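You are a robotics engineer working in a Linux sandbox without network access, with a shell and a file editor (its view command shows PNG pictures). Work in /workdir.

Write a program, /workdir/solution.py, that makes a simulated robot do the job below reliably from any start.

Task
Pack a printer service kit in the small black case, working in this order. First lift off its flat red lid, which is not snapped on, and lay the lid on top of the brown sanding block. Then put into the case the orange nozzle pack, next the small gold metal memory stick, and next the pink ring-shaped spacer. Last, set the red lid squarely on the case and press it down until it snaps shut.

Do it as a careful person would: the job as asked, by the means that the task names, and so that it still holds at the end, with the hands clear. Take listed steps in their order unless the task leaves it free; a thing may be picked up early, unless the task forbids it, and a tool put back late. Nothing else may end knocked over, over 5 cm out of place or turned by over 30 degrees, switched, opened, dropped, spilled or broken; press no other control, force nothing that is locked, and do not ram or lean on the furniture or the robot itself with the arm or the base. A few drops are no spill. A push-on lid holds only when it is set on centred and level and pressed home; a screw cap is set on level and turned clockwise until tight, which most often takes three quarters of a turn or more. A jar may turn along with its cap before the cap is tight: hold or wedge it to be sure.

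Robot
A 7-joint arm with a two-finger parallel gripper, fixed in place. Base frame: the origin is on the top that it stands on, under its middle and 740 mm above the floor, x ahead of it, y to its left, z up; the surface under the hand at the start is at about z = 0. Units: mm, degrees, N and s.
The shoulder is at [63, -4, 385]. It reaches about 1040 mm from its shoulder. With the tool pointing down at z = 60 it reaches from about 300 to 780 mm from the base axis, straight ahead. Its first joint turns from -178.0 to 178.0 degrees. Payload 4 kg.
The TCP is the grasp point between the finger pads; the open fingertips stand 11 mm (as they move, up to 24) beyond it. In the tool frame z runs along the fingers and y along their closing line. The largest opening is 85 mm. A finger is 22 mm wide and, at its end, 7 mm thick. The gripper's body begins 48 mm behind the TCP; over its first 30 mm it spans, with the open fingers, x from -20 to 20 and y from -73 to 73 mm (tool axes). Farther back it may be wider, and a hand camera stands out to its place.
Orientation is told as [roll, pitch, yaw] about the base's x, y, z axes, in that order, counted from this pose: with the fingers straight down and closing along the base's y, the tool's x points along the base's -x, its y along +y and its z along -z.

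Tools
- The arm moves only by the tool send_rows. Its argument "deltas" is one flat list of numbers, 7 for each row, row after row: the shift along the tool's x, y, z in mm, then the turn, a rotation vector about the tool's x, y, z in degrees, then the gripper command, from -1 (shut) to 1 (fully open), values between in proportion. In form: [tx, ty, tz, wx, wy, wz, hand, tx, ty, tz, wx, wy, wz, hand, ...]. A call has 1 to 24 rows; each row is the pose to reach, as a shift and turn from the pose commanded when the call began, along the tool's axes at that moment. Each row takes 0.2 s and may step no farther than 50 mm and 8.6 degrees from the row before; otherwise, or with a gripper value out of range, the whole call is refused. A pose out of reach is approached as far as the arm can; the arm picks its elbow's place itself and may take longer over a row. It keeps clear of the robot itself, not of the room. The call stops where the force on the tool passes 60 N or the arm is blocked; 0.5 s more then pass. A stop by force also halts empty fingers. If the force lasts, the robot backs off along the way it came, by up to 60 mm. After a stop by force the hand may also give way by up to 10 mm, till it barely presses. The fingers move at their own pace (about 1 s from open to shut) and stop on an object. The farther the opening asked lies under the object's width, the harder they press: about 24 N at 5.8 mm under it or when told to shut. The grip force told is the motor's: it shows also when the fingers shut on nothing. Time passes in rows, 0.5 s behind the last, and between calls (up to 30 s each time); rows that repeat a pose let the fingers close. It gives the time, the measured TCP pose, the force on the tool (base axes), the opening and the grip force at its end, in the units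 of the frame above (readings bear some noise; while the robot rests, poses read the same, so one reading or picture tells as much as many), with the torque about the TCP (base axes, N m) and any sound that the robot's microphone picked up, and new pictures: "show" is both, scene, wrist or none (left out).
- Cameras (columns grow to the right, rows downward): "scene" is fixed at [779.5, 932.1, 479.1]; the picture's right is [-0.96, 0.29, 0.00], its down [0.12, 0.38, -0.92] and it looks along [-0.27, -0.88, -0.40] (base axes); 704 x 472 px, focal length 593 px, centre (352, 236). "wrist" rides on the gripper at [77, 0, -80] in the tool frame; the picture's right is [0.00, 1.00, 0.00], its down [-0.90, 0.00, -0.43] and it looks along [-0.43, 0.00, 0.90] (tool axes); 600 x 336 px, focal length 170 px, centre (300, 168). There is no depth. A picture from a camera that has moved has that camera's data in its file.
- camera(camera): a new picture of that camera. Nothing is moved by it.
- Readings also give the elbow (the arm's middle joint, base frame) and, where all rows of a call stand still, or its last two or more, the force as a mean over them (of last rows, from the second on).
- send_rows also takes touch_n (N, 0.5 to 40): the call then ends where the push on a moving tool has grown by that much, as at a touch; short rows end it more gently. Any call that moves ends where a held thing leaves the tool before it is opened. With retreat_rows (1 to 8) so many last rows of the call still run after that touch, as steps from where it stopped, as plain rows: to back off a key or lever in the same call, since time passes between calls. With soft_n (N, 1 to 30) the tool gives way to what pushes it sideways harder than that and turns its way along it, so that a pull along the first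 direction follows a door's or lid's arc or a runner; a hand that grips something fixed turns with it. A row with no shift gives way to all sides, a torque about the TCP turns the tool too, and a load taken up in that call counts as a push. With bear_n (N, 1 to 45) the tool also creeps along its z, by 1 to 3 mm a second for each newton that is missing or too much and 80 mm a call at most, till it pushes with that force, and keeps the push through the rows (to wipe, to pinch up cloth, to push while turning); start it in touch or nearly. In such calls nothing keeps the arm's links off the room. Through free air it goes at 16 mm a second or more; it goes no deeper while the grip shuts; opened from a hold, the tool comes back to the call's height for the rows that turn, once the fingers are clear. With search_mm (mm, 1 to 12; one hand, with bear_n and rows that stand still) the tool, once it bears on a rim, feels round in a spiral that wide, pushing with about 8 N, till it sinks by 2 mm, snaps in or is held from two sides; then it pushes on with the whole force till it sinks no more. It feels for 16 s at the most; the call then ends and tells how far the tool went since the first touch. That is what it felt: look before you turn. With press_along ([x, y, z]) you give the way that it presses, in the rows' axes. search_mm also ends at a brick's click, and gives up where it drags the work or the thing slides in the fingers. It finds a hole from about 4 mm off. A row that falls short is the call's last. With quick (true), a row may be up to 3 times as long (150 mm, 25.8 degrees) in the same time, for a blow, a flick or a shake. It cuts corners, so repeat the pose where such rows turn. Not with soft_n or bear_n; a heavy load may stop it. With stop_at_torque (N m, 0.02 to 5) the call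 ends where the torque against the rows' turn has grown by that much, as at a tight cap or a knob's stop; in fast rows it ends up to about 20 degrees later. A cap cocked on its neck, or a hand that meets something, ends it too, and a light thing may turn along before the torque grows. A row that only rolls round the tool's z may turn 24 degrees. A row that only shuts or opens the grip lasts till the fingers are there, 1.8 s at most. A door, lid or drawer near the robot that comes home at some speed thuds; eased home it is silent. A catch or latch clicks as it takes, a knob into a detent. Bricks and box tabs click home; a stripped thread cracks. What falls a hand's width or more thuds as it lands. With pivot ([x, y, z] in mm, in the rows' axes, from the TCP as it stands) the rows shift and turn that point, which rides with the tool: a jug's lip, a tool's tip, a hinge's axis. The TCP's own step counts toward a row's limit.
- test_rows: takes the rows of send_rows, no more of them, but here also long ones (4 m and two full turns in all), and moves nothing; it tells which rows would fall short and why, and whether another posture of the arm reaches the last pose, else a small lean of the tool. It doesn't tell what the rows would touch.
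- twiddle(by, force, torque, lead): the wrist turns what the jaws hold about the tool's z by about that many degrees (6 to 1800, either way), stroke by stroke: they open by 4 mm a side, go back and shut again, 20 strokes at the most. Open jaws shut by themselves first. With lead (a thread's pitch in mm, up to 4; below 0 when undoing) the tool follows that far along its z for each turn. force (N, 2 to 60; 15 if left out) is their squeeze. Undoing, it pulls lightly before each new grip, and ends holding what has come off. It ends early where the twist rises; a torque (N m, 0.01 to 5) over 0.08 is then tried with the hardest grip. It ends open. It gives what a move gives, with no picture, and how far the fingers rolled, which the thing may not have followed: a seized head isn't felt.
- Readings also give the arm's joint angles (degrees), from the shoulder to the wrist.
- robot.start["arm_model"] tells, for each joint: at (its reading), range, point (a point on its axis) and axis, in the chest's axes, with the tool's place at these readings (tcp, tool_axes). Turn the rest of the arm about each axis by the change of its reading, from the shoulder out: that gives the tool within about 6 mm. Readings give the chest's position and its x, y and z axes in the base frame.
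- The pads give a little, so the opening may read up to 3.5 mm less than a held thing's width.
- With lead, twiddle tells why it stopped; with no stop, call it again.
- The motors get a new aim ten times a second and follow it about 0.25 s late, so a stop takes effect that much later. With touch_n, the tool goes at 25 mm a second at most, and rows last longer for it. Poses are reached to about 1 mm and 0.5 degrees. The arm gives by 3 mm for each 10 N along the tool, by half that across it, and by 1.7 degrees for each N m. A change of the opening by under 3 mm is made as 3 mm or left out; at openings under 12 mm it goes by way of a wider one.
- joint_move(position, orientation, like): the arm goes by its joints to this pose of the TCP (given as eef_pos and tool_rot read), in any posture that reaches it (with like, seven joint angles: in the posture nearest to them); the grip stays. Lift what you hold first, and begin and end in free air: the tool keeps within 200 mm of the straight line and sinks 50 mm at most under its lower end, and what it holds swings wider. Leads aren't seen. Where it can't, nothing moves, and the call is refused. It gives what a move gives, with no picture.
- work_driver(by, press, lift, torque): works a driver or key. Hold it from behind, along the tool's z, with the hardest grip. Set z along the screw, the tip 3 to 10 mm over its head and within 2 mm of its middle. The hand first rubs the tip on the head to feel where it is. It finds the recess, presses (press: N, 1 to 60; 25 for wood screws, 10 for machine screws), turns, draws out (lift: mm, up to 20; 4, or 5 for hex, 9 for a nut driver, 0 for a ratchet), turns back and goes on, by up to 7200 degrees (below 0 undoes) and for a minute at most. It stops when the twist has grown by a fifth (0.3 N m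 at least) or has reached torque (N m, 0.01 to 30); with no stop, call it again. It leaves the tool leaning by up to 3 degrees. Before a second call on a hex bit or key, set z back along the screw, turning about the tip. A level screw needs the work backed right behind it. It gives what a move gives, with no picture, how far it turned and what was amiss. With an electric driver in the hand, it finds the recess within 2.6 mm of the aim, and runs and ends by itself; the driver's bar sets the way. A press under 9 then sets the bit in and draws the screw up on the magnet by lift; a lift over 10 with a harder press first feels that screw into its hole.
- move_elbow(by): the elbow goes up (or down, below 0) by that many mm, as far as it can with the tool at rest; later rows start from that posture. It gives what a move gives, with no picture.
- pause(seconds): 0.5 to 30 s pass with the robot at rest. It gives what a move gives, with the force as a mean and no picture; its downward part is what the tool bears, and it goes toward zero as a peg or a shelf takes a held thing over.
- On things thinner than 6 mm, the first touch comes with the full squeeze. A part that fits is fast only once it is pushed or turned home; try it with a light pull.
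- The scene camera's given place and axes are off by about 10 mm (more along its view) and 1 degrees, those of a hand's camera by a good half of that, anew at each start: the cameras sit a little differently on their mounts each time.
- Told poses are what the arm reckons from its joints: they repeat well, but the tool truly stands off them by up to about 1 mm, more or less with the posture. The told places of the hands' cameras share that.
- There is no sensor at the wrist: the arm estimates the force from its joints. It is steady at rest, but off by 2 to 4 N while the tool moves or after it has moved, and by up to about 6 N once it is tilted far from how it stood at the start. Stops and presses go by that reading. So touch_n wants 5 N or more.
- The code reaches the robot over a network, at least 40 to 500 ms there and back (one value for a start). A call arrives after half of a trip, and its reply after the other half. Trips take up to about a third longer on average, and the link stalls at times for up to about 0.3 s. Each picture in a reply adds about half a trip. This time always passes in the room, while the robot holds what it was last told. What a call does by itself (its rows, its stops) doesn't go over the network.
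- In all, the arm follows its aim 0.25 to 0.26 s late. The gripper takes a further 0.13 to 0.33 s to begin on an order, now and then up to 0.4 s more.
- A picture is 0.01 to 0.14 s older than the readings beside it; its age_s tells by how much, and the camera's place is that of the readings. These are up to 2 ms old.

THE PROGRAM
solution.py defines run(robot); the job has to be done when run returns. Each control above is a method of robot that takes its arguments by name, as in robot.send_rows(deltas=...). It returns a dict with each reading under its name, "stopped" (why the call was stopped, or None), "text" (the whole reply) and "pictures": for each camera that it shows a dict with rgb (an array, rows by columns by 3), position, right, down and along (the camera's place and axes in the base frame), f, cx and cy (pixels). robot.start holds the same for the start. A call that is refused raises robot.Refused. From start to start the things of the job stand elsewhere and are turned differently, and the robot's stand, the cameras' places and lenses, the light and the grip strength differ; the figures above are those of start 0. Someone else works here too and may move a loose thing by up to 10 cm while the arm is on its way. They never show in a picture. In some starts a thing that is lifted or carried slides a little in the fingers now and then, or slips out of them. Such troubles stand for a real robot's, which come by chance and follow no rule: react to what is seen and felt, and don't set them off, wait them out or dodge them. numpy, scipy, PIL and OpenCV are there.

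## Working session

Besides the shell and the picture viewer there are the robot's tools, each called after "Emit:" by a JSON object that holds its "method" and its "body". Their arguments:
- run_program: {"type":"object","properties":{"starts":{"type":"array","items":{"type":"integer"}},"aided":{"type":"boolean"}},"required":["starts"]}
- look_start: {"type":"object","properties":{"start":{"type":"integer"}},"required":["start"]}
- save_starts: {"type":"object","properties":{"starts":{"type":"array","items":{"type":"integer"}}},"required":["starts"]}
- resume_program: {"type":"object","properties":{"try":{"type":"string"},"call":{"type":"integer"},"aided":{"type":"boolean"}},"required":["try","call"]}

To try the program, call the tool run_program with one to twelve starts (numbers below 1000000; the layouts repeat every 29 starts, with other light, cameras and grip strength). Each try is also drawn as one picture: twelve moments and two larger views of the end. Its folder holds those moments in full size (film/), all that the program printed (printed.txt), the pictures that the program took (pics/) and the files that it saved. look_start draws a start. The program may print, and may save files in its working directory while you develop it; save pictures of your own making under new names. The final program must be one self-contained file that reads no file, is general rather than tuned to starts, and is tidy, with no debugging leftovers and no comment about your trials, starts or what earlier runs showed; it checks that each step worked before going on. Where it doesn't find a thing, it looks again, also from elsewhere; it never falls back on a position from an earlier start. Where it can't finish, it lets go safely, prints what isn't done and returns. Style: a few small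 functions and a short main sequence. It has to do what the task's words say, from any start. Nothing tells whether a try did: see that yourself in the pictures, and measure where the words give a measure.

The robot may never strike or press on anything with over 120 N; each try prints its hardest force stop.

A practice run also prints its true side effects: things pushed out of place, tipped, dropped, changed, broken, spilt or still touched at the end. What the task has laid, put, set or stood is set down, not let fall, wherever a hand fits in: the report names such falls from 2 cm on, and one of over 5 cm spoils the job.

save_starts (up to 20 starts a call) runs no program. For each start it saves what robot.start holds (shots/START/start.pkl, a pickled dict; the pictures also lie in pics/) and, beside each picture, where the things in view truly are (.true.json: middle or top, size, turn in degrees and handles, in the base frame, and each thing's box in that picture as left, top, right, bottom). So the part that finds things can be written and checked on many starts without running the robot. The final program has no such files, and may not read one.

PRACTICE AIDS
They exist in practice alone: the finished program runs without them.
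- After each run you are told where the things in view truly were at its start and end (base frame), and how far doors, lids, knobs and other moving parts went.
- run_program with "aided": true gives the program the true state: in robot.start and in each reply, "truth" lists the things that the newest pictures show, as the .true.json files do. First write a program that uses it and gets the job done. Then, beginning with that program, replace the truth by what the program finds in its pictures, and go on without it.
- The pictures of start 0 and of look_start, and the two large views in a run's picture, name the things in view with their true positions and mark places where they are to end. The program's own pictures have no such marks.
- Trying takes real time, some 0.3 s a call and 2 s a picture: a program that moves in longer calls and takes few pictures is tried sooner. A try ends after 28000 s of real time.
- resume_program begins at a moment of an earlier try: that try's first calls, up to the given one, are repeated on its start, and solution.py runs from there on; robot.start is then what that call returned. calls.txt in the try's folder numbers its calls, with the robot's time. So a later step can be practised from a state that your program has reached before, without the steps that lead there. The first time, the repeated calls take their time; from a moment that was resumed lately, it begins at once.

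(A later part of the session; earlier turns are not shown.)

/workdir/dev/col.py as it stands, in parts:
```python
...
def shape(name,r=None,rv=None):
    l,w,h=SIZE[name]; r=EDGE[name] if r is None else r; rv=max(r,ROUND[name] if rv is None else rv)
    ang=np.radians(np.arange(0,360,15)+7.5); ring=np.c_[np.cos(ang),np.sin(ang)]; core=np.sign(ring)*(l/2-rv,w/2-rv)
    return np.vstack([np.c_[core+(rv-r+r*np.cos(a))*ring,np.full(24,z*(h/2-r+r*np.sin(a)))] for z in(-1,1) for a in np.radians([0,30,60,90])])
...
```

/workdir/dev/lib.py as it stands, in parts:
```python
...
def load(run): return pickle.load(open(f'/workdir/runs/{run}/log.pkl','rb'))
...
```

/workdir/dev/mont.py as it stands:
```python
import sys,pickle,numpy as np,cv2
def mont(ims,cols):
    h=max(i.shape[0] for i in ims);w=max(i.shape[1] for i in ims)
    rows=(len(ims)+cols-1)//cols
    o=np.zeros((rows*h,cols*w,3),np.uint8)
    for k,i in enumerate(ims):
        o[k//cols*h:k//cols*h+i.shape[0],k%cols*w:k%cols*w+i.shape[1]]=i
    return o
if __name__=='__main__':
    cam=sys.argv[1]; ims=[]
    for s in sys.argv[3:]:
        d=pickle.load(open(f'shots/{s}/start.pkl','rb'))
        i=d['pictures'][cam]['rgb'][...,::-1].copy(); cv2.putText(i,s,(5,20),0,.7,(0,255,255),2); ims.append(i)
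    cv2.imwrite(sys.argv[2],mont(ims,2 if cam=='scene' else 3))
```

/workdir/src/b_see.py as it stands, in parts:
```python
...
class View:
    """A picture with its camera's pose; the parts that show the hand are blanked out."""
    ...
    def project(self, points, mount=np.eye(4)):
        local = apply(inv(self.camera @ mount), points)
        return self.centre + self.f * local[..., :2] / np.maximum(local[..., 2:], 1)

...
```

```bash
cd /workdir; sed -n 420,800p solution.py
```

```text
        return ends[k] * (1 - back) + starts[k] * back, sides[k, ::-1] * (1, -1) / lengths[k, None]

    def contrast(self, pixels, normals):
        """Strength of the edges that run across the normals."""
        edges, (x, y) = sample(self.edges, pixels), normals.T
        return np.sqrt(np.maximum(edges[..., 0] * (x * x - y * y) + edges[..., 1] * 2 * x * y, 0))

    def match(self, name, pose, reach, screens=()):
        """Visible outline points and normals, where along these the nearest clear edge is, and how clear."""
        points, normals = self.outline(parts_of(name, pose), pose, SAMPLES)
        pixels = self.project(apply(pose, points))
        steps = np.arange(-reach - 1, reach + 1.1, 0.5)
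        profile = self.contrast(pixels + steps[:, None, None] * normals, normals)
        peaks = (profile * (profile >= np.maximum(np.roll(profile, 1, 0), np.roll(profile, -1, 0))))[2:-2]
        k, i = (peaks * np.exp(-(steps[2:-2, None] / reach) ** 2)).argmax(0), np.arange(SAMPLES)
        left, top, right = profile[k, i], profile[k + 2, i], profile[k + 4, i]
        offsets = steps[k + 2] + np.clip((right - left) / np.maximum(4 * top - 2 * left - 2 * right, 1e-6), -0.5, 0.5)
        clear = peaks[k, i] ** 2 / (peaks[k, i] ** 2 + FAINT ** 2)
        seen = self.sees(apply(pose, points), screens)
        return points[seen], normals[seen], ((pixels * normals).sum(1) + offsets)[seen], clear[seen]

    def misfit(self, matches, pose, mount=np.eye(4)):
        points, normals, edges, clear = matches
        return clear * ((self.project(apply(pose, points), mount) * normals).sum(1) - edges)


def scan(view, name, pose, frame, span, angles):
    """The best of a grid of poses: the thing slid in the frame's xy plane and turned about its z."""
    grid = np.linspace(-span, span, 15)
    slides = np.array(list(product(grid, grid))) @ frame[:3, :2].T
    best = -np.inf, pose
    for angle in angles:
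        turned = frame @ turn(z=angle) @ inv(frame) @ pose
        points, normals = view.outline(parts_of(name, pose), turned, 32)
        rim, top = (view.project(apply(turned, p) + slides[:, None]) for p in (points, TOP[name]))
        contrast = view.contrast(rim, normals)
        on_rim = contrast / (contrast + 2 * FAINT) - sample(view.masks[name], rim + 3 * normals) / 2
        on_top = sample(view.masks[name], top)
        score = (on_rim - sample(view.clear, rim) / 2).mean(1) + (on_top - sample(view.clear, top) / 2).mean(1) / 2
        if score.max() > best[0]:
            best = score.max(), shift(*slides[score.argmax()]) @ turned
    return best[1]


@dataclass
class Fit:
    pose: np.ndarray
    score: float        # from 0 to about 1


def judge(view, name, pose, screens):
    """A good fit has edges all round its outline, and the thing's colours inside it but not outside."""
    matches = points, across, _, clear = view.match(name, pose, 1.5, screens)
    top = apply(pose, TOP[name])
    inside = sample(view.masks[name], view.project(top))[view.sees(top, screens)]
    if len(points) < SAMPLES / 4 or not len(inside):
        return Fit(pose, 0)
    support = clear / (1 + (view.misfit(matches, pose) / np.maximum(clear, 1e-6)) ** 4)
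    if name in ("block", "stick"):              # their edges are faint, so where their colour ends counts as well
        within, beyond = (sample(view.masks[name], view.project(apply(pose, points)) + k * across) for k in (-2, 2))
        support = np.maximum(support, 0.7 * within * (1 - beyond))
    weakest = np.convolve(np.r_[support, support], np.ones(9) / 9, "valid").min()
    rim, normals = view.outline([np.vstack(parts_of(name, pose))], pose, SAMPLES)
    rim = view.project(apply(pose, rim))
    outside = sample(view.masks[name], rim + 3 * normals)
    colour = 1.45 * inside.mean() if name == "block" else min(1, inside.mean() / 0.4)    # its colour alone tells much
    if name == "stick" and upended(pose):       # any pale stripe looks like that, so it has to stand on bare table
        ring = rim + 16 * normals
        bare = sample(view.masks["bare"], ring)[view.sees(view.at_height(ring, 0), moved(np.eye(4), screens, 10))]
        colour *= min(1, 1.15 * bare.sum() / max(len(bare), SAMPLES / 2)) ** 2 * (lowest(pose, SIZE[name]) < FLOOR)
    return Fit(pose, (0.7 * support.mean() + 0.3 * weakest) * min(1, 2 * len(points) / SAMPLES)
               * colour * np.sqrt(1 - outside.mean()))


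def refine(view, name, pose, frame, play, screens=()):
    """Fit the outline to the nearest edges; play is how far the pose may give, in the frame's axes."""
    def posed(numbers):
        return frame @ nudge(numbers * play) @ inv(frame) @ pose

    numbers = np.zeros(6)
    for reach in (4, 2.5, 1.5):
        matches = view.match(name, posed(numbers), reach, screens)
        numbers = least_squares(lambda x: np.r_[view.misfit(matches, posed(x)), x], numbers,
                                loss="soft_l1", f_scale=0.4, ftol=1e-3).x
    return judge(view, name, posed(numbers), screens)


def settle(view, name, pose, screens):
    """The best fit near a pose, with the thing at the same height unless it clearly lies otherwise."""
    frame = shift(*pose[:3, 3])
    pose = scan(view, name, pose, frame, 2 + SIZE[name][0] / 16, range(-8, 9, 2))
    flat = refine(view, name, pose, frame, FLAT, screens)
    if name in ("lid", "pack") and 0.2 < flat.score < CERTAIN:
        free = refine(view, name, refine(view, name, flat.pose, frame, FREE, screens).pose, frame, FREE, screens)
        sunk = name == "pack" and lowest(free.pose, SIZE[name]) < lowest(pose, SIZE[name]) - 10
        if free.score > CERTAIN > flat.score + 0.1 and close(free.pose, flat.pose, 25, 60) and not sunk:
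            return Fit(flat.pose, free.score) if close(free.pose, flat.pose, 8, 6) else free
    return flat


def patches(view, name, z):
    """Places at that height where a patch of the thing's colours has about its size, or has once it is trimmed."""
    mask, places = cv2.morphologyEx(view.masks[name].astype(np.uint8), cv2.MORPH_CLOSE, np.ones((3, 3))), []
    for thin in (2, 5, 7):
        trimmed = cv2.morphologyEx(mask, cv2.MORPH_OPEN, np.ones((thin, thin)))
        _, _, stats, middles = cv2.connectedComponentsWithStats(trimmed)
        for area, place in zip(stats[1:, 4], view.at_height(middles[1:], z)):
            square = view.project(place + np.array([(0, 0, 0), (1, 0, 0), (0, 1, 0)]))
            share = area / max(abs(np.linalg.det(square[1:] - square[0])), 1e-9) / np.prod(SIZE[name][:2])
            if area > 8 and 0.15 < share < 6 and all(norm(place - other) > 0.2 * SIZE[name][0] for other in places):
                places.append(place)
    return places


# ---------------------------------------------------------------- keeping track of the things

class Bench:
    """Looks for the things and remembers where they were last seen."""

    def __init__(self, arm):
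        self.arm = arm
        self.start = arm.tool                   # where the search begins
        self.mount = np.eye(4)                  # how the hand camera stands off its told place
        self.poses = {}
        self.tried = []                         # grips that were used before
        self.bumps = 0                          # how often the fingers have met something since the last good grip
        self.taken = set()                      # things that the hand has been at

    def look(self):
        hand = moved(self.arm.tool, hand_boxes(self.arm.opening)[:7], 1)
        self.view = View(self.arm.robot.camera(camera="wrist")["pictures"]["wrist"], self.mount, hand)

    def middle(self):
        """A place on the open part of the bench: among the known things, or else where the search began."""
        return np.mean(list(self.poses.values()) or [self.start], 0)[:2, 3]

    def obstacles(self, *left_out):
        return [part for name, pose in self.poses.items() if name not in left_out for part in solid(name, pose)]

    def screens(self, name):
        """The boxes that may hide the thing."""
        load = self.arm.load
        if load and load[0] != name:
            return self.obstacles(name, load[0]) + moved(self.arm.tool, solid(*load), 3)
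        return self.obstacles(name)

    def supports(self, name, place=None):
        """The known things that this one could lie on, at that place or anywhere."""
        known = [other for other in list(SIZE)[:list(SIZE).index(name)] if other in self.poses]
        return [other for other in known if place is None
                or (np.abs(apply(inv(self.poses[other]), place[:3])) < np.array(SIZE[other]) / 2)[:2].all()]

    def under(self, name):
        return self.supports(name, self.poses[name][:, 3])

    def beside(self, name, pose):
        """The boxes that stand higher than the thing's underside when it lies so; from outside the case is solid."""
        parts = self.obstacles(name)
        if "case" not in self.supports(name, pose[:, 3]):
            parts.append((self.poses["case"], SIZE["case"]))
        return [part for part in parts if highest(*part) > lowest(pose, SIZE[name]) + 3]

    def floors(self, name, place=None):
        """The heights that the thing could lie at."""
        if name not in self.taken:      # the lid may seem higher or lower until the camera is calibrated
            return {RIM - 14, RIM + 1, RIM + 16} if name == "lid" else {0}
        supports = self.supports(name, place)
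        heights = {round(highest(self.poses[other], SIZE[other])) for other in supports if other != "case"}
        if "case" in supports:
            heights |= set(IN_OR_ON_CASE.get(name, ()))
        return heights | ({0} if place is None or not supports else set())

    def sightings(self, name, near, reach):
        """Fits for the patches of the thing's colours that the newest picture shows within reach of a pose."""
        stances = STANCES.get(name, []) if name in self.taken or self.arm.dropped else []
        for z, stance in product(self.floors(name), [(0, 0, 0), *stances]):
            pose = resting(name, turn(*stance), z)
            for place in patches(self.view, name, min(highest(pose, SIZE[name]), z + 55)):
                if z in self.floors(name, place) and norm(place[:2] - near[:2, 3]) < reach:
                    found = scan(self.view, name, shift(*place[:2]) @ pose, shift(*place), 0.35 * SIZE[name][0],
                                 range(0, 360, 10))
                    yield settle(self.view, name, found, self.screens(name))

    def around(self, image, place, reach):
        """What an image that fits the newest picture shows for the visible points of the table round a place."""
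        points = np.array([(*place[:2] + offset, 0) for offset in product(np.linspace(-reach, reach, 13), repeat=2)])
        return sample(image, self.view.project(points))[self.view.sees(points, self.obstacles())]

    def openness(self, name, place):
        """1 where a thing of the job may well lie, down to 0 among the clutter that lines the bench."""
        bare = self.around(self.view.masks["bare"], place, 120)
        return 1 if self.supports(name, place) else min(1, 2 * bare.sum() / max(len(bare), 30))

    def leads(self, name):
        """The sightings in the newest picture, counting for less among the clutter."""
        return [Fit(fit.pose, fit.score * self.openness(name, fit.pose[:, 3]))
                for fit in self.sightings(name, self.view.camera, 480)]

    def swing_out(self):
        """Swing the arm as it stands toward the lid, since there may be no room to turn the hand where it is."""
        self.look()
        lead = max([Fit(self.arm.tool, LIKELY), *self.leads("lid")], key=lambda lead: lead.score)
        swing = np.clip(min(bearing(lead.pose[:, 3]), LEFTMOST) - bearing(self.arm.tool[:, 3]), -40, 40)
        self.start = turn(z=swing) @ self.arm.tool
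        self.arm.swing(self.start, self.arm.joints + swing * np.eye(7)[0])

    def look_from(self, swing, reach, roll, lean):
        self.arm.travel(turn(z=bearing(self.middle()) + swing) @ shift(reach, 0, 250) @ pointing_down(roll, lean))
        self.look()

    def free_spots(self):
        """The barest places on the table, near and far, each with a cost for what lies round it."""
        self.look_from(*LOOKOUTS[0])
        areas = np.float32(cv2.connectedComponents(self.view.masks["bare"].astype(np.uint8))[1])
        counts = np.bincount(self.around(areas, self.middle(), 150).astype(int), minlength=2)
        table = np.float32(areas == 1 + counts[1:].argmax())        # the floor beyond its edge is bare too
        for reach in range(460, 701, 60):
            spots = [turn(z=bearing(self.middle()) + swing) @ shift(reach) for swing in range(-36, 37, 3)]
            costs = [sum((169 - self.around(table, spot[:, 3], size).sum()) * weight
                         for size, weight in ((50, 1), (80, 0.3), (130, 0.04))) for spot in spots]
            yield spots[np.argmin(costs)], min(costs)

    def best_fit(self, name, near):
        """The thing in the newest picture, at that pose or not far from it."""
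        fit = settle(self.view, name, near, self.screens(name))
        if fit.score > CERTAIN:
            return fit
        return max([fit, *self.sightings(name, near, 170)], key=lambda other: other.score + 0.1 * (other is fit))

    def remember(self, name, pose):
        """Note a new pose, and take along what lies on the thing."""
        if name in self.poses and name in ("case", "block"):
            pose = pose @ turn(z=0 if pose[:, 0] @ self.poses[name][:, 0] > 0 else 180)
            for other in [other for other in self.poses if name in self.under(other)]:
                self.poses[other] = pose @ inv(self.poses[name]) @ self.poses[other]
        if name == "lid" and name not in self.taken and "case" in self.poses:
            self.poses["case"] = lying_flat("case", pose, 0)
        if name == "pack" and "case" in self.supports(name, pose[:, 3]) and pose[2, 3] < 40 and pose[2, 2] > 0.93:
            pose = lying_flat(name, pose, FLOOR)        # its sides are too dark in there for a fit to tell the tilt
        self.poses[name] = pose

    def spot(self, name):
        """True if the newest picture shows the thing, at or near its last place."""
        fit = self.best_fit(name, self.poses[name])
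        if fit.score > SURE:
            self.remember(name, fit.pose)
        return fit.score > SURE

    def viewpoint(self, place, distance, roll=0):
        """A tool pose that points at the place from the open part of the bench, and past the load."""
        tilt = turn(*tilt_to(place - (*self.middle(), 700)))
        poses = [shift(*place) @ tilt @ pointing_down(bearing(place) + roll * share, lean)
                 @ shift(y=100 * bool(self.arm.load), z=-distance) for lean in (0, 15, -15, 30) for share in (1, 0)]
        return next((pose for pose in poses if strain(self.arm.above(pose)) < np.inf), None)

    def confirm(self, name, pose, roll):
        """Go and see whether the thing is there, from afar and then from near by, from more sides if in doubt."""
        for distance, more_roll in ((230, 0), (120, 0), (170, -80 if roll > 0 else 80)):
            viewpoint = self.viewpoint(pose[:3, 3], distance, roll + more_roll)
            if viewpoint is None:
                break
            self.arm.travel(viewpoint)
            self.look()
            fit = self.best_fit(name, pose)
            if fit.score * self.openness(name, fit.pose[:, 3]) < LIKELY:
                break
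            pose = fit.pose
            if distance < 230 and fit.score > SURE:
                self.remember(name, pose)
                return True
        return False

    def find(self, name):
        """Search the bench from more and more sides, following the best leads; True if the thing was found."""
        leads, doubted = [Fit(self.poses[name], CERTAIN)] if name in self.poses else [], []
        if name in self.taken:
            leads.append(Fit(resting(name, self.poses["case"], FLOOR), SURE))

        def doubts(lead):
            return sum(norm((place - lead.pose)[:2, 3]) < 60 for place in doubted)

        for number, lookout in enumerate([None] + LOOKOUTS):
            if lookout:
                self.look_from(*lookout)
            else:
                self.look()
            leads += self.leads(name)
            for _ in range(2):
                lead = max(leads, key=lambda lead: lead.score - 0.2 * doubts(lead), default=None)
                if lead and lead.score - 0.2 * doubts(lead) > (SURE if number < 4 else LIKELY):
                    if self.confirm(name, lead.pose, roll=(0, 80, -80)[doubts(lead) % 3]):
                        return True
                    doubted.append(lead.pose)
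        return False

    def review(self, roll):
        """Measure the known things anew, in case one of them isn't as it is remembered."""
        for name in [name for name in SIZE if name in self.poses]:
            self.confirm(name, self.poses[name], roll)

    def locate(self, name):
        """Bring the thing's pose up to date; False if it wasn't where the newest picture was expected to show it."""
        last = self.poses.get(name)
        if last is not None and self.spot(name) and norm((self.poses[name] - last)[:3, 3]) < 20:
            return True
        if not self.find(name):
            raise GiveUp(f"the {name} can't be found")
        return last is not None and norm((self.poses[name] - last)[:3, 3]) < 20

    def check_load(self):
        """See whether the held thing has slid or turned between the fingers."""
        (name, held), tool = self.arm.load, self.arm.tool
        pads = tool @ shift(z=fingertip(self.arm.opening) - 6) @ turn(x=90)
        fit = refine(self.view, name, tool @ held, pads, HELD)
        if fit.score < CERTAIN and name in ("lid", "pack"):
            slid = refine(self.view, name, scan(self.view, name, tool @ held, pads, 10, range(-40, 41, 4)), pads, HELD)
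            fit = slid if slid.score > fit.score + 0.1 else fit
        if fit.score > SURE:
            self.arm.load = name, inv(tool) @ fit.pose

    def calibrate(self):
        """Work out how the hand camera really sits, from the lid as seen from several sides."""
        self.locate("lid")
        place, shots = self.poses["lid"][:3, 3], []
        for roll, lean, distance in ((0, 25, 190), (100, 0, 130), (-100, 0, 130), (0, -10, 150), (0, 0, 70)):
            tool = shift(*place) @ pointing_down(bearing(place) + roll, lean) @ shift(z=-distance)
            if strain(tool) < np.inf:
                self.arm.travel(tool)
                self.look()
                lid = self.best_fit("lid", self.poses["lid"]).pose
                lid = lid @ turn(z=0 if lid[:, 0] @ self.poses["lid"][:, 0] > 0 else 180)
                lid = refine(self.view, "lid", lid, shift(*place), FREE).pose
                shots.append((self.view, self.view.match("lid", lid, 1.5)))
        if not shots:
            raise GiveUp("the lid is out of reach")
        lid, play = shift(*place[:2], RIM + 7) @ turn(z=bearing(lid[:, 0])), np.r_[8, 8, 8, 1, 1, 1, FLAT]

        def misfits(numbers):
            mount, change = nudge((numbers * play)[:6]), nudge((numbers * play)[6:])
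            return np.concatenate([view.misfit(matches, lid @ change, mount) for view, matches in shots] + [numbers])

        result = least_squares(misfits, np.zeros(12), loss="soft_l1", f_scale=0.4)
        if np.percentile(np.abs(result.fun), 90) > 1.5:
            raise Retry("the views of the lid don't agree")
        self.mount = self.mount @ nudge((result.x * play)[:6])
        self.poses["lid"] = lid @ nudge((result.x * play)[6:])
        self.poses["case"] = resting("case", self.poses["lid"], 0)


# ---------------------------------------------------------------- choosing grips and places

@dataclass
class Grip:
    thing: np.ndarray       # the thing's pose, its axes named to suit the grip
    tool: np.ndarray
    width: float            # between the fingers when they hold it
    opening: float          # to come down with
    cost: float


def grips_at(thing, tips, width, cost):
    """A wide and a narrow grip that end with the middle of the fingertips at that pose."""
    tool = tips @ shift(z=-fingertip(width))
    return [Grip(thing, tool, width, min(OPEN, width + spare), cost + extra) for spare, extra in ((20, 0), (8, 1))]


def plain_grips(name, pose, headings, leans, offsets=(0,)):
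    """Grips from above: across the thing at headings 0 and 180, else along it. Offsets are shares of its size."""
    frame, (*sides, height) = upright(name, pose)
    for heading, lean, offset in product(headings, leans, offsets):
        lengthwise, slope = heading % 180 == 90, np.sin(np.radians(lean))
        length, width = sides[::-1] if lengthwise else sides
        tip = shift(offset * length + 8 * slope, 0, max(1, height - 13) - height / 2 + 11 * abs(slope))
        if width < OPEN:
            yield from grips_at(pose, frame @ turn(z=heading) @ tip @ pointing_down(0, lean), width,
                                2 * lengthwise + 5 * abs(offset) + abs(lean) / 25)


def tail_grips(pack):
    """Grips on the pack's tail that leave the fingertips just over the rim when its nose is on the case's floor."""
    length, width, height = SIZE["pack"]
```

```bash
cd /workdir; sed -n 800,1170p solution.py
```

```text
    length, width, height = SIZE["pack"]
    pitch = np.radians(PACK_PITCH)
    for yaw, lean, heading in product((0, 180), (50, 42, 34, 26, 18, 10, 0), (0, 180)):
        slope, thing = np.radians(lean), pack @ turn(z=yaw)
        up = 2.5 + 22 * np.sin(slope)           # the fingertips' front corner, from the pack's underside
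        back = (RIM + 1.5 - FLOOR - up * np.cos(pitch)) / np.sin(pitch)
        tip = shift(length / 2 - back - 11 * np.cos(slope), 0, up - 11 * np.sin(slope) - height / 2)
        yield from grips_at(thing, thing @ tip @ pointing_down(heading, -lean if heading else lean), width,
                            abs(lean - 42) / 12)


def packing_grips(name, pose):
    """The grips that suit the job; there are none on a pack or stick that stands on edge."""
    if name == "spacer":
        yaws = bearing(pose[:, 2]) + np.array([90, 0]) if upended(pose) else range(0, 180, 20)
        return [grip for yaw in yaws
                for grip in plain_grips(name, shift(*pose[:3, 3]) @ turn(z=yaw), (0, 180), (0, -12, 12, 24, 36))]
    if upended(pose):
        return []
    if name == "pack":
        return tail_grips(pose)
    leans = (0, -8, 8, -16, 16, 28) if name == "lid" else (0, -15, 15, -26, 26)
    return plain_grips(name, pose, (0, 180), leans, (0, -0.2, 0.2))


def any_grips(name, pose):
    """Grips from all sides; the more the hand leans, the nearer to its end it takes the thing."""
    return [grip for lean in range(-60, 61, 10)
            for grip in plain_grips(name, pose, range(0, 360, 90), [lean], [-lean / 200])]


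def places_for(bench, name, support):
    """Poses in which the thing may be set down, each with a cost."""
    length, _, height = SIZE[name]
    if support == "block":
        spots = [(shift(x, y) @ turn(z=yaw), np.hypot(x, y) / 5 + yaw % 180 / 60)
                 for x, y, yaw in product((0, -12, 12), (0, -7, 7, -14, 14), (0, 90, 180, 270))]
        levels = [SIZE["block"][2]]
    elif name == "lid":
        spots, levels = [(turn(z=yaw), 0) for yaw in (0, 180)], [RIM]
    elif name == "pack":                        # its nose so far forward that it has room to settle flat
        pitch = np.radians(PACK_PITCH)
        x = SIZE["case"][0] / 2 - WALL - 4 - (length * np.cos(pitch) + height * np.sin(pitch)) / 2
        spots, levels = [(turn(z=yaw) @ shift(x) @ turn(y=PACK_PITCH), 0) for yaw in (0, 180)], [FLOOR]
    else:                                       # on either half of the pack, or else on what lies there
        spots = [(shift(x, y) @ turn(z=yaw), (20 - abs(x)) / 5 + abs(y) / 5) for x, y, yaw
                 in product((-20, -17, 17, 20), (0, -5, 5, -10, 10), range(0, 360, 180 if name == "stick" else 90))]
        levels = [FLOOR + SIZE["pack"][2] + extra for extra in (0, 6, 12)]
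    return [(resting(name, bench.poses[support] @ spot, z), cost + 2 * (z - levels[0]))
            for (spot, cost), z in product(spots, levels)]


def crowding(boxes, others):
    room = gap(boxes, others) if others else np.inf
    return np.inf if room < -2 else max(0, 4 - room) ** 2 / 3 + 20 * (room < 1)


def hand_cost(bench, tool, opening, others, margin=0):
    """How near the hand comes to the table and to other things.

    A hand that leans far brings the arm down, which is safe only over the open bench and away from the base.
    """
    hand, wrist = moved(tool, hand_boxes(opening), margin), apply(tool, np.array([0, 0, -HAND]))
    heights = [lowest(*part) + margin for part in hand[4:]]
    if min(heights) < 15:
        return np.inf
    astray = max(0, abs(wrap(bearing(wrist) - bearing(bench.middle()))) - 25) + max(0, 340 - norm(wrist[:2])) / 4
    return (max(0, norm(tilt_to(tool[:3, 2])) - 35) * astray / 50 + max(0, 50 - min(heights[3:])) / 10
            + crowding(hand, others))


def taking_cost(bench, name, grip):
    """How well the open hand fits in round the thing, and the fingers close on nothing else."""
    beside = bench.beside(name, grip.thing)
    repeats = sum(close(grip.tool, old.tool, 8, 15) and grip.opening == old.opening for old in bench.tried)
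    return (grip.cost + strain(grip.tool) + strain(shift(z=CLEAR) @ grip.tool) + 2 * repeats
            + hand_cost(bench, grip.tool, grip.opening, beside, margin=1 + min(4, 2 * bench.bumps))
            + crowding(moved(grip.tool, hand_boxes(grip.width)[:4]), beside))


def best_place(bench, name, places, held, width, turning=0):
    """Cost, tool pose and resulting pose for the best way to set down a thing that is held so.

    Any way for which the hand has to turn from how it stands costs turning more.
    """
    best = np.inf, None, None
    for place, cost in sorted(places, key=lambda option: option[1]):
        if cost >= best[0]:
            break
        z, beside = lowest(place, SIZE[name]), bench.beside(name, place)
        options = [(place, cost)]
        if name in ("stick", "spacer"):         # these may also be set down on an edge, with the tool upright
            tilt = tilt_to((place @ inv(held))[:3, 2])
            tipped = shift(*place[:3, 3]) @ turn(*-tilt) @ shift(*-place[:3, 3]) @ place
            options.append((resting(name, tipped, z), cost + 0.2 + (norm(tilt) / 12) ** 2))
        for thing, total in options:
            tool = thing @ inv(held)
            total += strain(tool) + strain(shift(z=60) @ tool) + turning * (not close(tool, bench.arm.tool, np.inf, 30))
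            if total < best[0]:
                total += hand_cost(bench, tool, width + 5.5, beside) + crowding(solid(name, thing), beside)
            if total < best[0]:
                best = total, tool, lying_flat(name, place, z)
    return best


def best_grip(bench, name, grips, places):
    """The grip that best allows both taking the thing and setting it down; None if there is none."""
    best, known = (np.inf, None), {}
    costs = [(taking_cost(bench, name, grip) - 0.7 * close(grip.tool, bench.arm.tool, 130, 12), grip) for grip in grips]
    for cost, grip in sorted(costs, key=lambda option: option[0]):
        if cost >= best[0]:
            break
        held = inv(grip.tool) @ grip.thing
        key = tuple(held.round(1).flat)
        if key not in known:
            known[key] = best_place(bench, name, places, held, grip.width)[0]
        if cost + known[key] < best[0]:
            best = cost + known[key], grip
    return best[1]


def best_press(bench, name):
    """The best tool pose that has the shut fingertips on the thing's top, in the middle if there is room."""
    (frame, size), beside = upright(name, bench.poses[name]), bench.beside(name, bench.poses[name])
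    options = []
    for (x, y), lean, heading in product(((0, 0), (0, 0.35), (0, -0.35), (0.35, 0), (-0.35, 0)),
                                         (0, -10, 10, -25, 25), range(0, 360, 90)):
        tool = (shift(*apply(frame, size * (x, y, 0.5))) @ pointing_down(bearing(frame[:, 0]) + heading, lean)
                @ shift(z=-fingertip(0)))
        cost = 40 * np.hypot(x, y) + lean ** 2 / 66 - close(tool, bench.arm.tool, 130, 45)
        options.append((cost + strain(tool) + min(100, hand_cost(bench, tool, 0, beside)), tool))
    return min(options, key=lambda option: option[0])[1]


# ---------------------------------------------------------------- taking and setting down

def take(arm, bench, name, grips, places):
    """Take the thing with a grip that lets it be set down on one of the places; False if there is no such grip."""
    if arm.snapped:
        raise GiveUp("the lid has snapped shut too early")
    for looks in range(3):
        grip = best_grip(bench, name, grips(name, bench.poses[name]), places)
        if grip is None:
            return False
        arm.grip(grip.opening)
        hover = arm.above(shift(z=50) @ grip.tool)
        if looks and close(arm.tool, hover, 15, 12):
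            break
        arm.travel(hover)
        if looks < 2:
            bench.look()
            if not bench.locate(name):
                raise Retry(f"the {name} has moved")
    bench.tried.append(grip)
    bench.taken.add(name)
    arm.move(hover)
    if arm.feel(grip.tool) and arm.tool[2, 3] > grip.tool[2, 3] + 7:
        bench.bumps += 1
        raise Retry(f"the fingers met something beside the {name}")
    held = inv(arm.tool) @ grip.thing
    arm.grip(0)
    if not -5 < arm.opening - grip.width < 1.6:
        raise Retry(f"the fingers missed the {name}")
    arm.load, arm.taken_at = (name, shift(y=-held[1, 3]) @ held), arm.tool
    del bench.poses[name]
    bench.bumps = 0
    arm.rise(30 if name == "pack" else 10)      # the pack overhangs the fingers and may swing down
    return True


def lower(arm, goal):
    """Bring the load straight down; True if it comes to rest there."""
    arm.move(arm.above(goal))
    if arm.load[0] == "pack":       # no deeper, or the fingertips could get wedged in the case
        arm.feel(goal)
    elif not any(arm.feel(shift(z=-deeper) @ goal) for deeper in (7, 18)):      # a tilted load turns before it is felt
        return False
    return arm.tool[2, 3] < goal[2, 3] + 8


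def let_go(arm):
    arm.load = None
    arm.grip(arm.opening + 6)


def put_back(arm):
    arm.travel(arm.taken_at)
    lower(arm, arm.taken_at)
    let_go(arm)
    arm.rise(30)


def set_down(arm, bench, support):
    """Look at the load and its support from the side and from above, then set it down."""
    name = arm.load[0]
    for aside in (100, 0, 0, 0):
        _, goal, pose = best_place(bench, name, places_for(bench, name, support), arm.load[1], arm.opening,
                                   turning=0 if aside else 25)
        if goal is None:
            put_back(arm)
            raise Retry(f"the {name} can't be set down as it is held")
        if not aside and close(arm.tool, arm.above(goal), 10, 8):
            if not lower(arm, goal):
                raise Retry(f"the {name} didn't come to rest where it should")
            let_go(arm)
            bench.poses[name] = pose
            arm.move(arm.above(shift(z=55) @ arm.tool), step=10)
            return
        views = [goal @ shift(y=side * aside) for side in (-1, 1)]
        arm.travel(min(views, key=lambda tool: strain(arm.above(tool)) + norm(tool[:2, 3] - bench.middle()) / 200))
        bench.look()
        bench.check_load()
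        if aside:
            bench.locate(support)
        else:
            bench.spot(support)         # from here the load may hide it, unless it was moved
    raise Retry(f"the {support} doesn't stay put")


def lay_out(arm, bench, name, flip=0):
    """Move a thing that can't be used as it lies to a free spot, to settle flat there; False if no grip allows it."""
    places = [(resting(name, spot @ turn(z=yaw) @ turn(*tilt) @ turn(x=flip), 0), cost + norm(tilt) / 10)
              for (spot, cost), yaw, tilt in product(bench.free_spots(), range(0, 360, 30), SETTLING)]
    if not take(arm, bench, name, any_grips, places):
        return False
    _, goal, _ = best_place(bench, name, places, arm.load[1], arm.opening)
    if goal is None:
        put_back(arm)
        raise Retry(f"the {name} can't be laid out as it is held")
    arm.travel(goal)
    if not lower(arm, goal) and arm.tool[2, 3] > goal[2, 3]:
        raise Retry(f"something is in the way of the {name}")
    let_go(arm)
    arm.move(arm.tool @ shift(z=-20), step=5)
    arm.rise()
    return True


def touch_top(arm, bench, name):
    """Bring the shut fingertips down on the thing."""
    tool = best_press(bench, name)
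    if strain(tool) == np.inf:
        raise GiveUp(f"the {name} is out of reach")
    arm.grip(0)
    arm.travel(shift(z=20) @ tool)
    if not arm.feel(shift(z=-5) @ tool) or arm.tool[2, 3] > tool[2, 3] + 7:
        del bench.poses[name]
        raise Retry(f"the {name} wasn't felt where it was seen")


def drag(arm, bench, name):
    """Draw a thing that no grip fits on away from what hems it in."""
    touch_top(arm, bench, name)
    pose = bench.poses.pop(name)
    others = bench.beside(name, pose)
    steps = [shift(*45 * turn(z=heading)[:2, 0]) for heading in range(0, 360, 20)]
    step = max(steps, key=lambda step: min(gap(solid(name, step @ pose), others), 25) - strain(step @ arm.tool)
               - norm((step @ pose)[:2, 3] - bench.middle()) / 20)
    bench.taken.add(name)
    arm.move(step @ arm.tool, step=4, bear_n=TOUCH)
    arm.rise(60)


# ---------------------------------------------------------------- the steps of the job

def survey(arm, bench):
    if not bench.poses:
        bench.swing_out()
    arm.travel(shift(*bench.middle(), 260) @ pointing_down(bearing(bench.middle()), 10))
    bench.look()
    if "case" not in bench.poses:
        bench.calibrate()
    for name in SIZE:
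        if name not in bench.poses:
            bench.locate(name)


def in_place(bench, name, support):
    pose = bench.poses[name]
    if name != "lid":
        return support in bench.under(name) and highest(pose, SIZE[name]) < RIM
    leeway = (3, 3) if support == "case" else (10, 15)
    return any(close(pose, place, *leeway) for place, _ in places_for(bench, name, support))


def carry(arm, bench, name, support):
    if not arm.load:
        if name not in bench.poses:
            bench.locate(name)
            for other in ("case", "block"):     # it may have pushed them as it fell or was dragged
                if norm((bench.poses[other] - bench.poses[name])[:2, 3]) < 130:
                    bench.spot(other)
        if name != "lid" and in_place(bench, name, support):
            return
        if not take(arm, bench, name, packing_grips, places_for(bench, name, support)):
            if not lay_out(arm, bench, name):
                drag(arm, bench, name)
            raise Retry(f"the {name} had to be moved first")
    set_down(arm, bench, support)
    bench.look()
    if name != "lid":
        bench.spot(support)
    bench.locate(name)
    if not (in_place(bench, name, support) or arm.snapped):
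        raise Retry(f"the {name} isn't in its place")


def close_case(arm, bench):
    """Set the lid on and press its middle with the shut fingers, harder and harder until it is heard to snap."""
    if arm.snapped:
        bench.locate("lid")
    else:
        carry(arm, bench, "lid", "case")
    touch_top(arm, bench, "lid")
    for force in (20, 30, 40):
        arm.move(arm.tool, rows=6, bear_n=force)
        if arm.snapped:
            break
    arm.rise(80)
    arm.grip(OPEN)
    bench.look()
    bench.locate("lid")
    if not arm.snapped:
        if "lid" in arm.dropped:        # it may have landed upside down, and its two faces look alike
            lay_out(arm, bench, "lid", flip=180)
        raise Retry("the lid didn't snap shut")


def persist(arm, bench, step, *arguments):
    """Do a step, beginning it anew when it goes wrong."""
    for attempt in range(1, 21):
        try:
            arm.rise()
            if attempt % 5 == 0 and not arm.load:
                bench.review(roll=80 if attempt % 2 else -80)
            return step(arm, bench, *arguments)
        except (Retry, arm.robot.Refused) as trouble:
            print(f"Trying again: {trouble}.")
            if not arm.load:
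                arm.grip(arm.opening + 8)
    raise GiveUp("it kept going wrong")


def stand_clear(arm):
    """Put back what is held and lift the hand away, as far as that can be done."""
    try:
        if arm.load:
            put_back(arm)
        arm.rise(80)
    except (Retry, GiveUp, arm.robot.Refused) as trouble:
        print(f"The hand couldn't be cleared: {trouble}.")


STEPS = [("find the things", survey),
         ("lay the lid on the sanding block", carry, "lid", "block"),
         ("put the nozzle pack into the case", carry, "pack", "case"),
         ("put the memory stick into the case", carry, "stick", "case"),
         ("put the spacer into the case", carry, "spacer", "case"),
         ("snap the lid shut on the case", close_case)]


def run(robot):
    arm = Arm(robot)
    bench = Bench(arm)
    for number, (_, *step) in enumerate(STEPS):
        try:
            persist(arm, bench, *step)
        except GiveUp as reason:
            stand_clear(arm)
            print(f"Stopped: {reason}. Not done: {'; '.join(later[0] for later in STEPS[number:])}.")
            return
```

```bash
cd /workdir; cat dev/contents2.py; python3 dev/contents2.py 047; ls runs/047_start245; ls runs/047_start245/pics | tail -5
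```

```text
"""contents of the case from the pictures of a clean build: the late picture that shows the spacer largest"""
import sys; sys.path.insert(0,'/workdir/dev')
from lib import *
ims=[]
for d in sorted(sum((glob.glob(f'/workdir/runs/{p}_*') for p in sys.argv[1:]),[])):
    best=None
    for f in sorted(glob.glob(d+'/pics/*wrist.png'))[-10:]:
        im=cv2.imread(f); j=json.load(open(f[:-3]+'json')); j['rgb']=im[...,::-1]
        v=View(j,np.eye(4),[]); m=v.masks['spacer'].astype(np.uint8); m[:, :220]=0; m[:,380:]=0; m[:90]=0
        n,_,st,c=cv2.connectedComponentsWithStats(m)
        if n>1:
            k=1+st[1:,4].argmax()
            if 150<st[k,4]<900 and j['position'][2]<235: best=(im,c[k])
    im,c=best or (im,(300,168)); x,y=int(c[0]),int(c[1])
    o=cv2.resize(cv2.copyMakeBorder(im,110,110,110,110,0)[y+45:y+185,x+10:x+210],(300,210),interpolation=cv2.INTER_CUBIC)
    cv2.putText(o,os.path.basename(d),(3,14),0,.42,(0,255,255),1); ims.append(o)
cv2.imwrite('/tmp/o.png',mont(ims,5))
calls.txt
film
film.png
pics
printed.txt
solution.py
207_wrist.png
212_wrist.json
212_wrist.png
220_wrist.json
220_wrist.png
```

View /tmp/o.png

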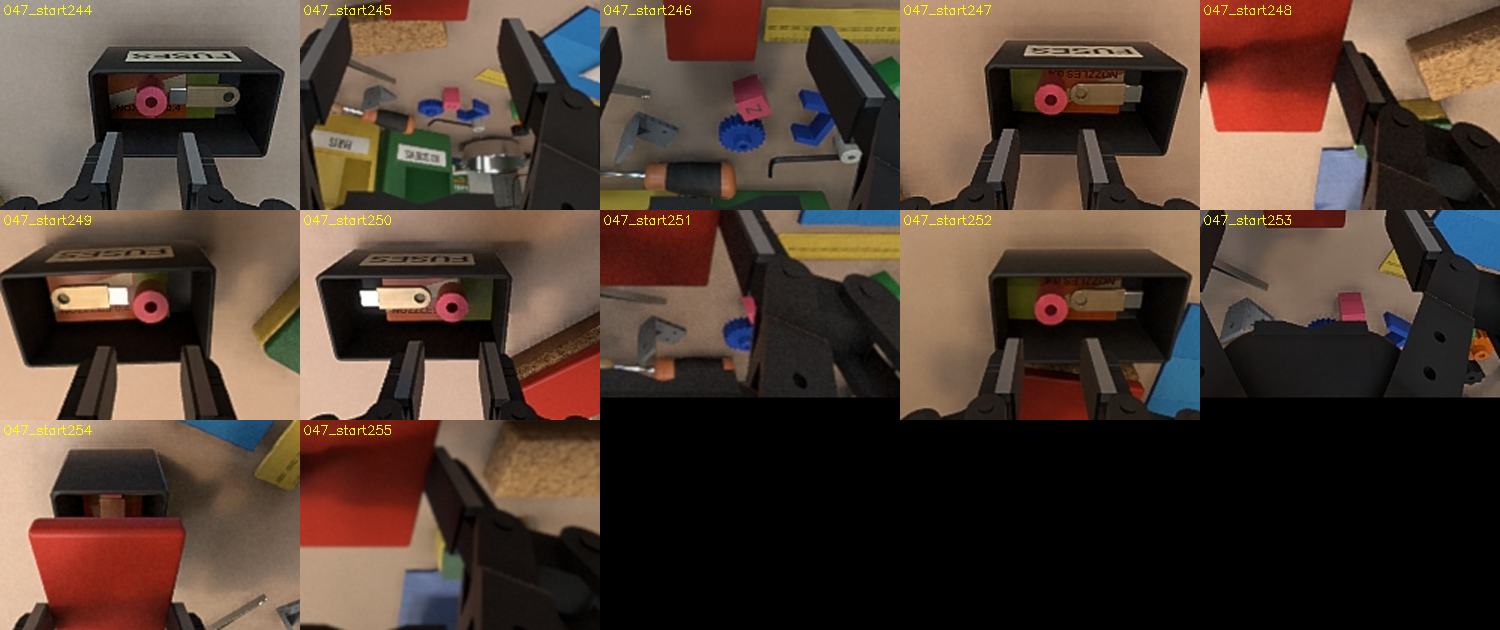

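View /workdir/runs/047_start245/film.png

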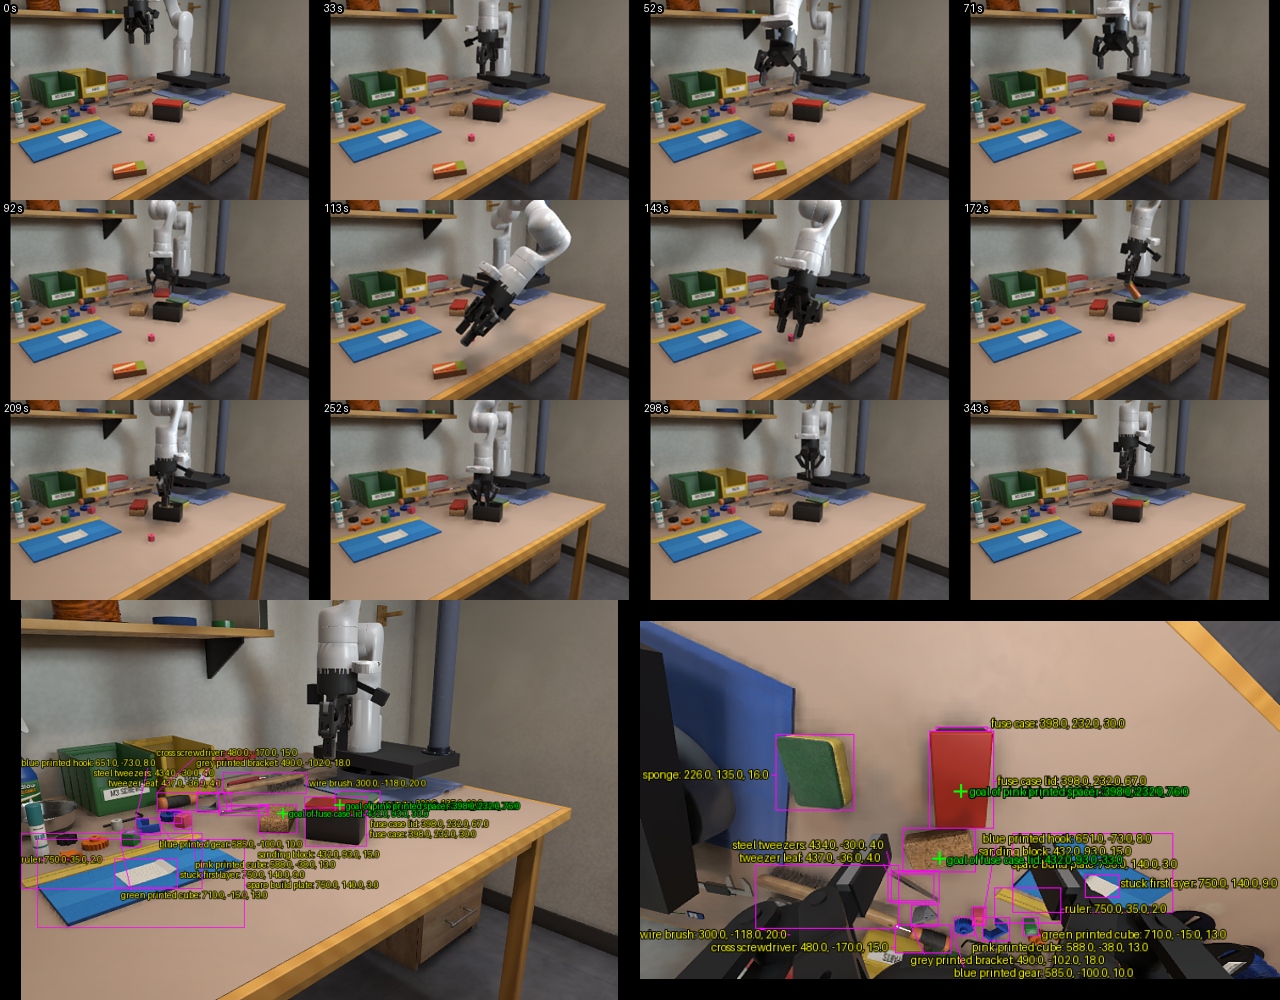

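```bash
cd /workdir; tail -12 runs/047_start245/calls.txt | cut -c1-260; cat runs/047_start245/pics/220_wrist.json
```

```text
177 325.1 s send_rows
178 327.4 s send_rows
179 328.8 s send_rows
180 330.5 s send_rows
181 330.6 s camera
182 332.8 s send_rows
183 335.2 s joint_move
184 337.3 s send_rows
185 339.1 s send_rows
186 341.0 s send_rows
187 343.2 s send_rows
188 343.3 s camera
{"position": [360.0, 299.0, 259.4], "right": [0.8808, 0.4734, 0.0002], "down": [0.427, -0.7947, 0.4315], "along": [0.2044, -0.3801, -0.9021], "f": 170.1, "cx": 300.0, "cy": 168.0, "age_s": 0.051}
```

```bash
cd /workdir; cat > dev/contents2.py <<'E'
"""contents of the case from the pictures of a clean build"""
import sys; sys.path.insert(0,'/workdir/dev')
from lib import *
ims=[]
for d in sorted(sum((glob.glob(f'/workdir/runs/{p}_*') for p in sys.argv[1:]),[])):
    fs=sorted(glob.glob(d+'/pics/*wrist.png'))
    j=json.load(open(fs[-1][:-3]+'json'))
    r,dn,al=(np.array(j[k]) for k in('right','down','along'))
    tx=-0.9*dn-0.43*al; tz=-0.43*dn+0.9*al
    tcp=np.array(j['position'])-77*tx+80*tz
    c=np.array([tcp[0],tcp[1],30.])
    best=None
    for f in fs[-18:]:
        im=cv2.imread(f); j=json.load(open(f[:-3]+'json')); j['rgb']=im[...,::-1]
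        v=View(j,np.eye(4),[]); p=v.project(c[None])[0]
        if not(40<p[0]<560 and 40<p[1]<300): continue
        m=np.zeros(im.shape[:2],np.uint8); cv2.circle(m,(int(p[0]),int(p[1])),45,1,-1)
        s=(m*v.masks['spacer']).sum()
        if s>60 and (m*v.masks['lid']).sum()<1800 and np.linalg.norm(np.array(j['position'])[:2]-c[:2])<110: best=(im,p) if s>120 or best is None else best
    im,p=best or (im,(300,168)); x,y=int(p[0]),int(p[1])
    o=cv2.resize(cv2.copyMakeBorder(im,110,110,110,110,0)[y+40:y+180,x+10:x+210],(300,210),interpolation=cv2.INTER_CUBIC)
    cv2.putText(o,os.path.basename(d),(3,14),0,.42,(0,255,255),1); ims.append(o)
cv2.imwrite('/tmp/o.png',mont(ims,4 if len(ims)<=12 else 5))
E
python3 dev/contents2.py 047
```

```text
(no output)
```

View /tmp/o.png

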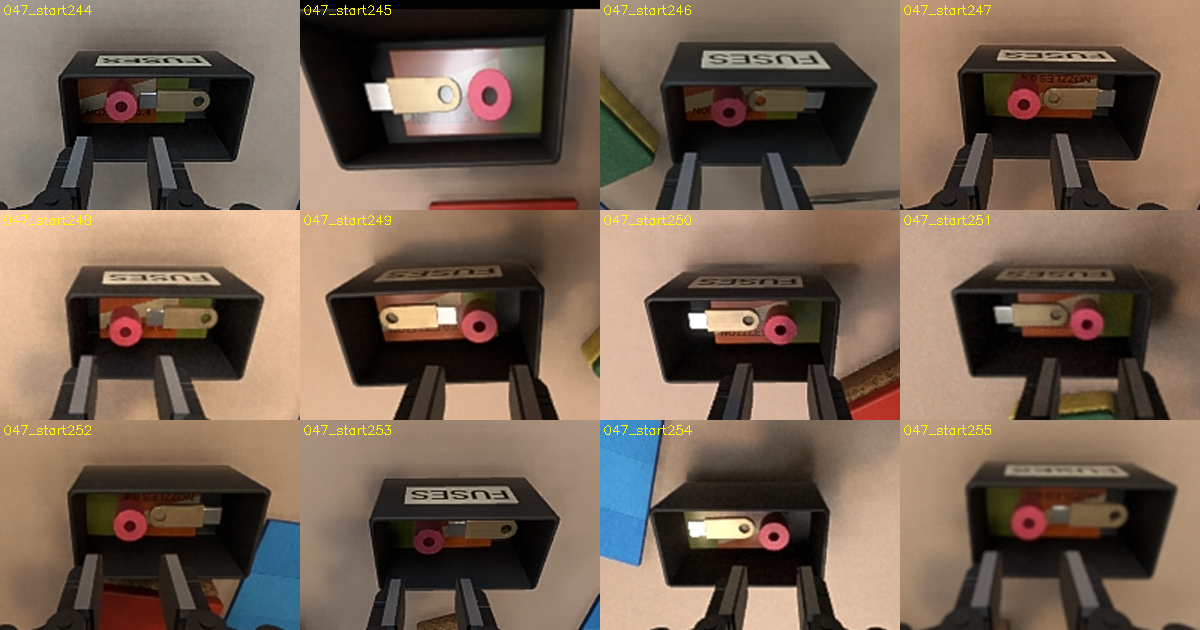

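```bash
cd /workdir; python3 - <<'E'
import sys; sys.path.insert(0,'dev')
from lib import *
fs=sorted(glob.glob('runs/047_start245/pics/*wrist.png'))[-16:]
ims=[]
for f in fs:
    o=cv2.resize(cv2.imread(f),(400,224)); cv2.putText(o,os.path.basename(f),(3,14),0,.42,(0,255,255),1); ims.append(o)
cv2.imwrite('/tmp/o2.png',mont(ims,4))
E
```

```text
(no output)
```

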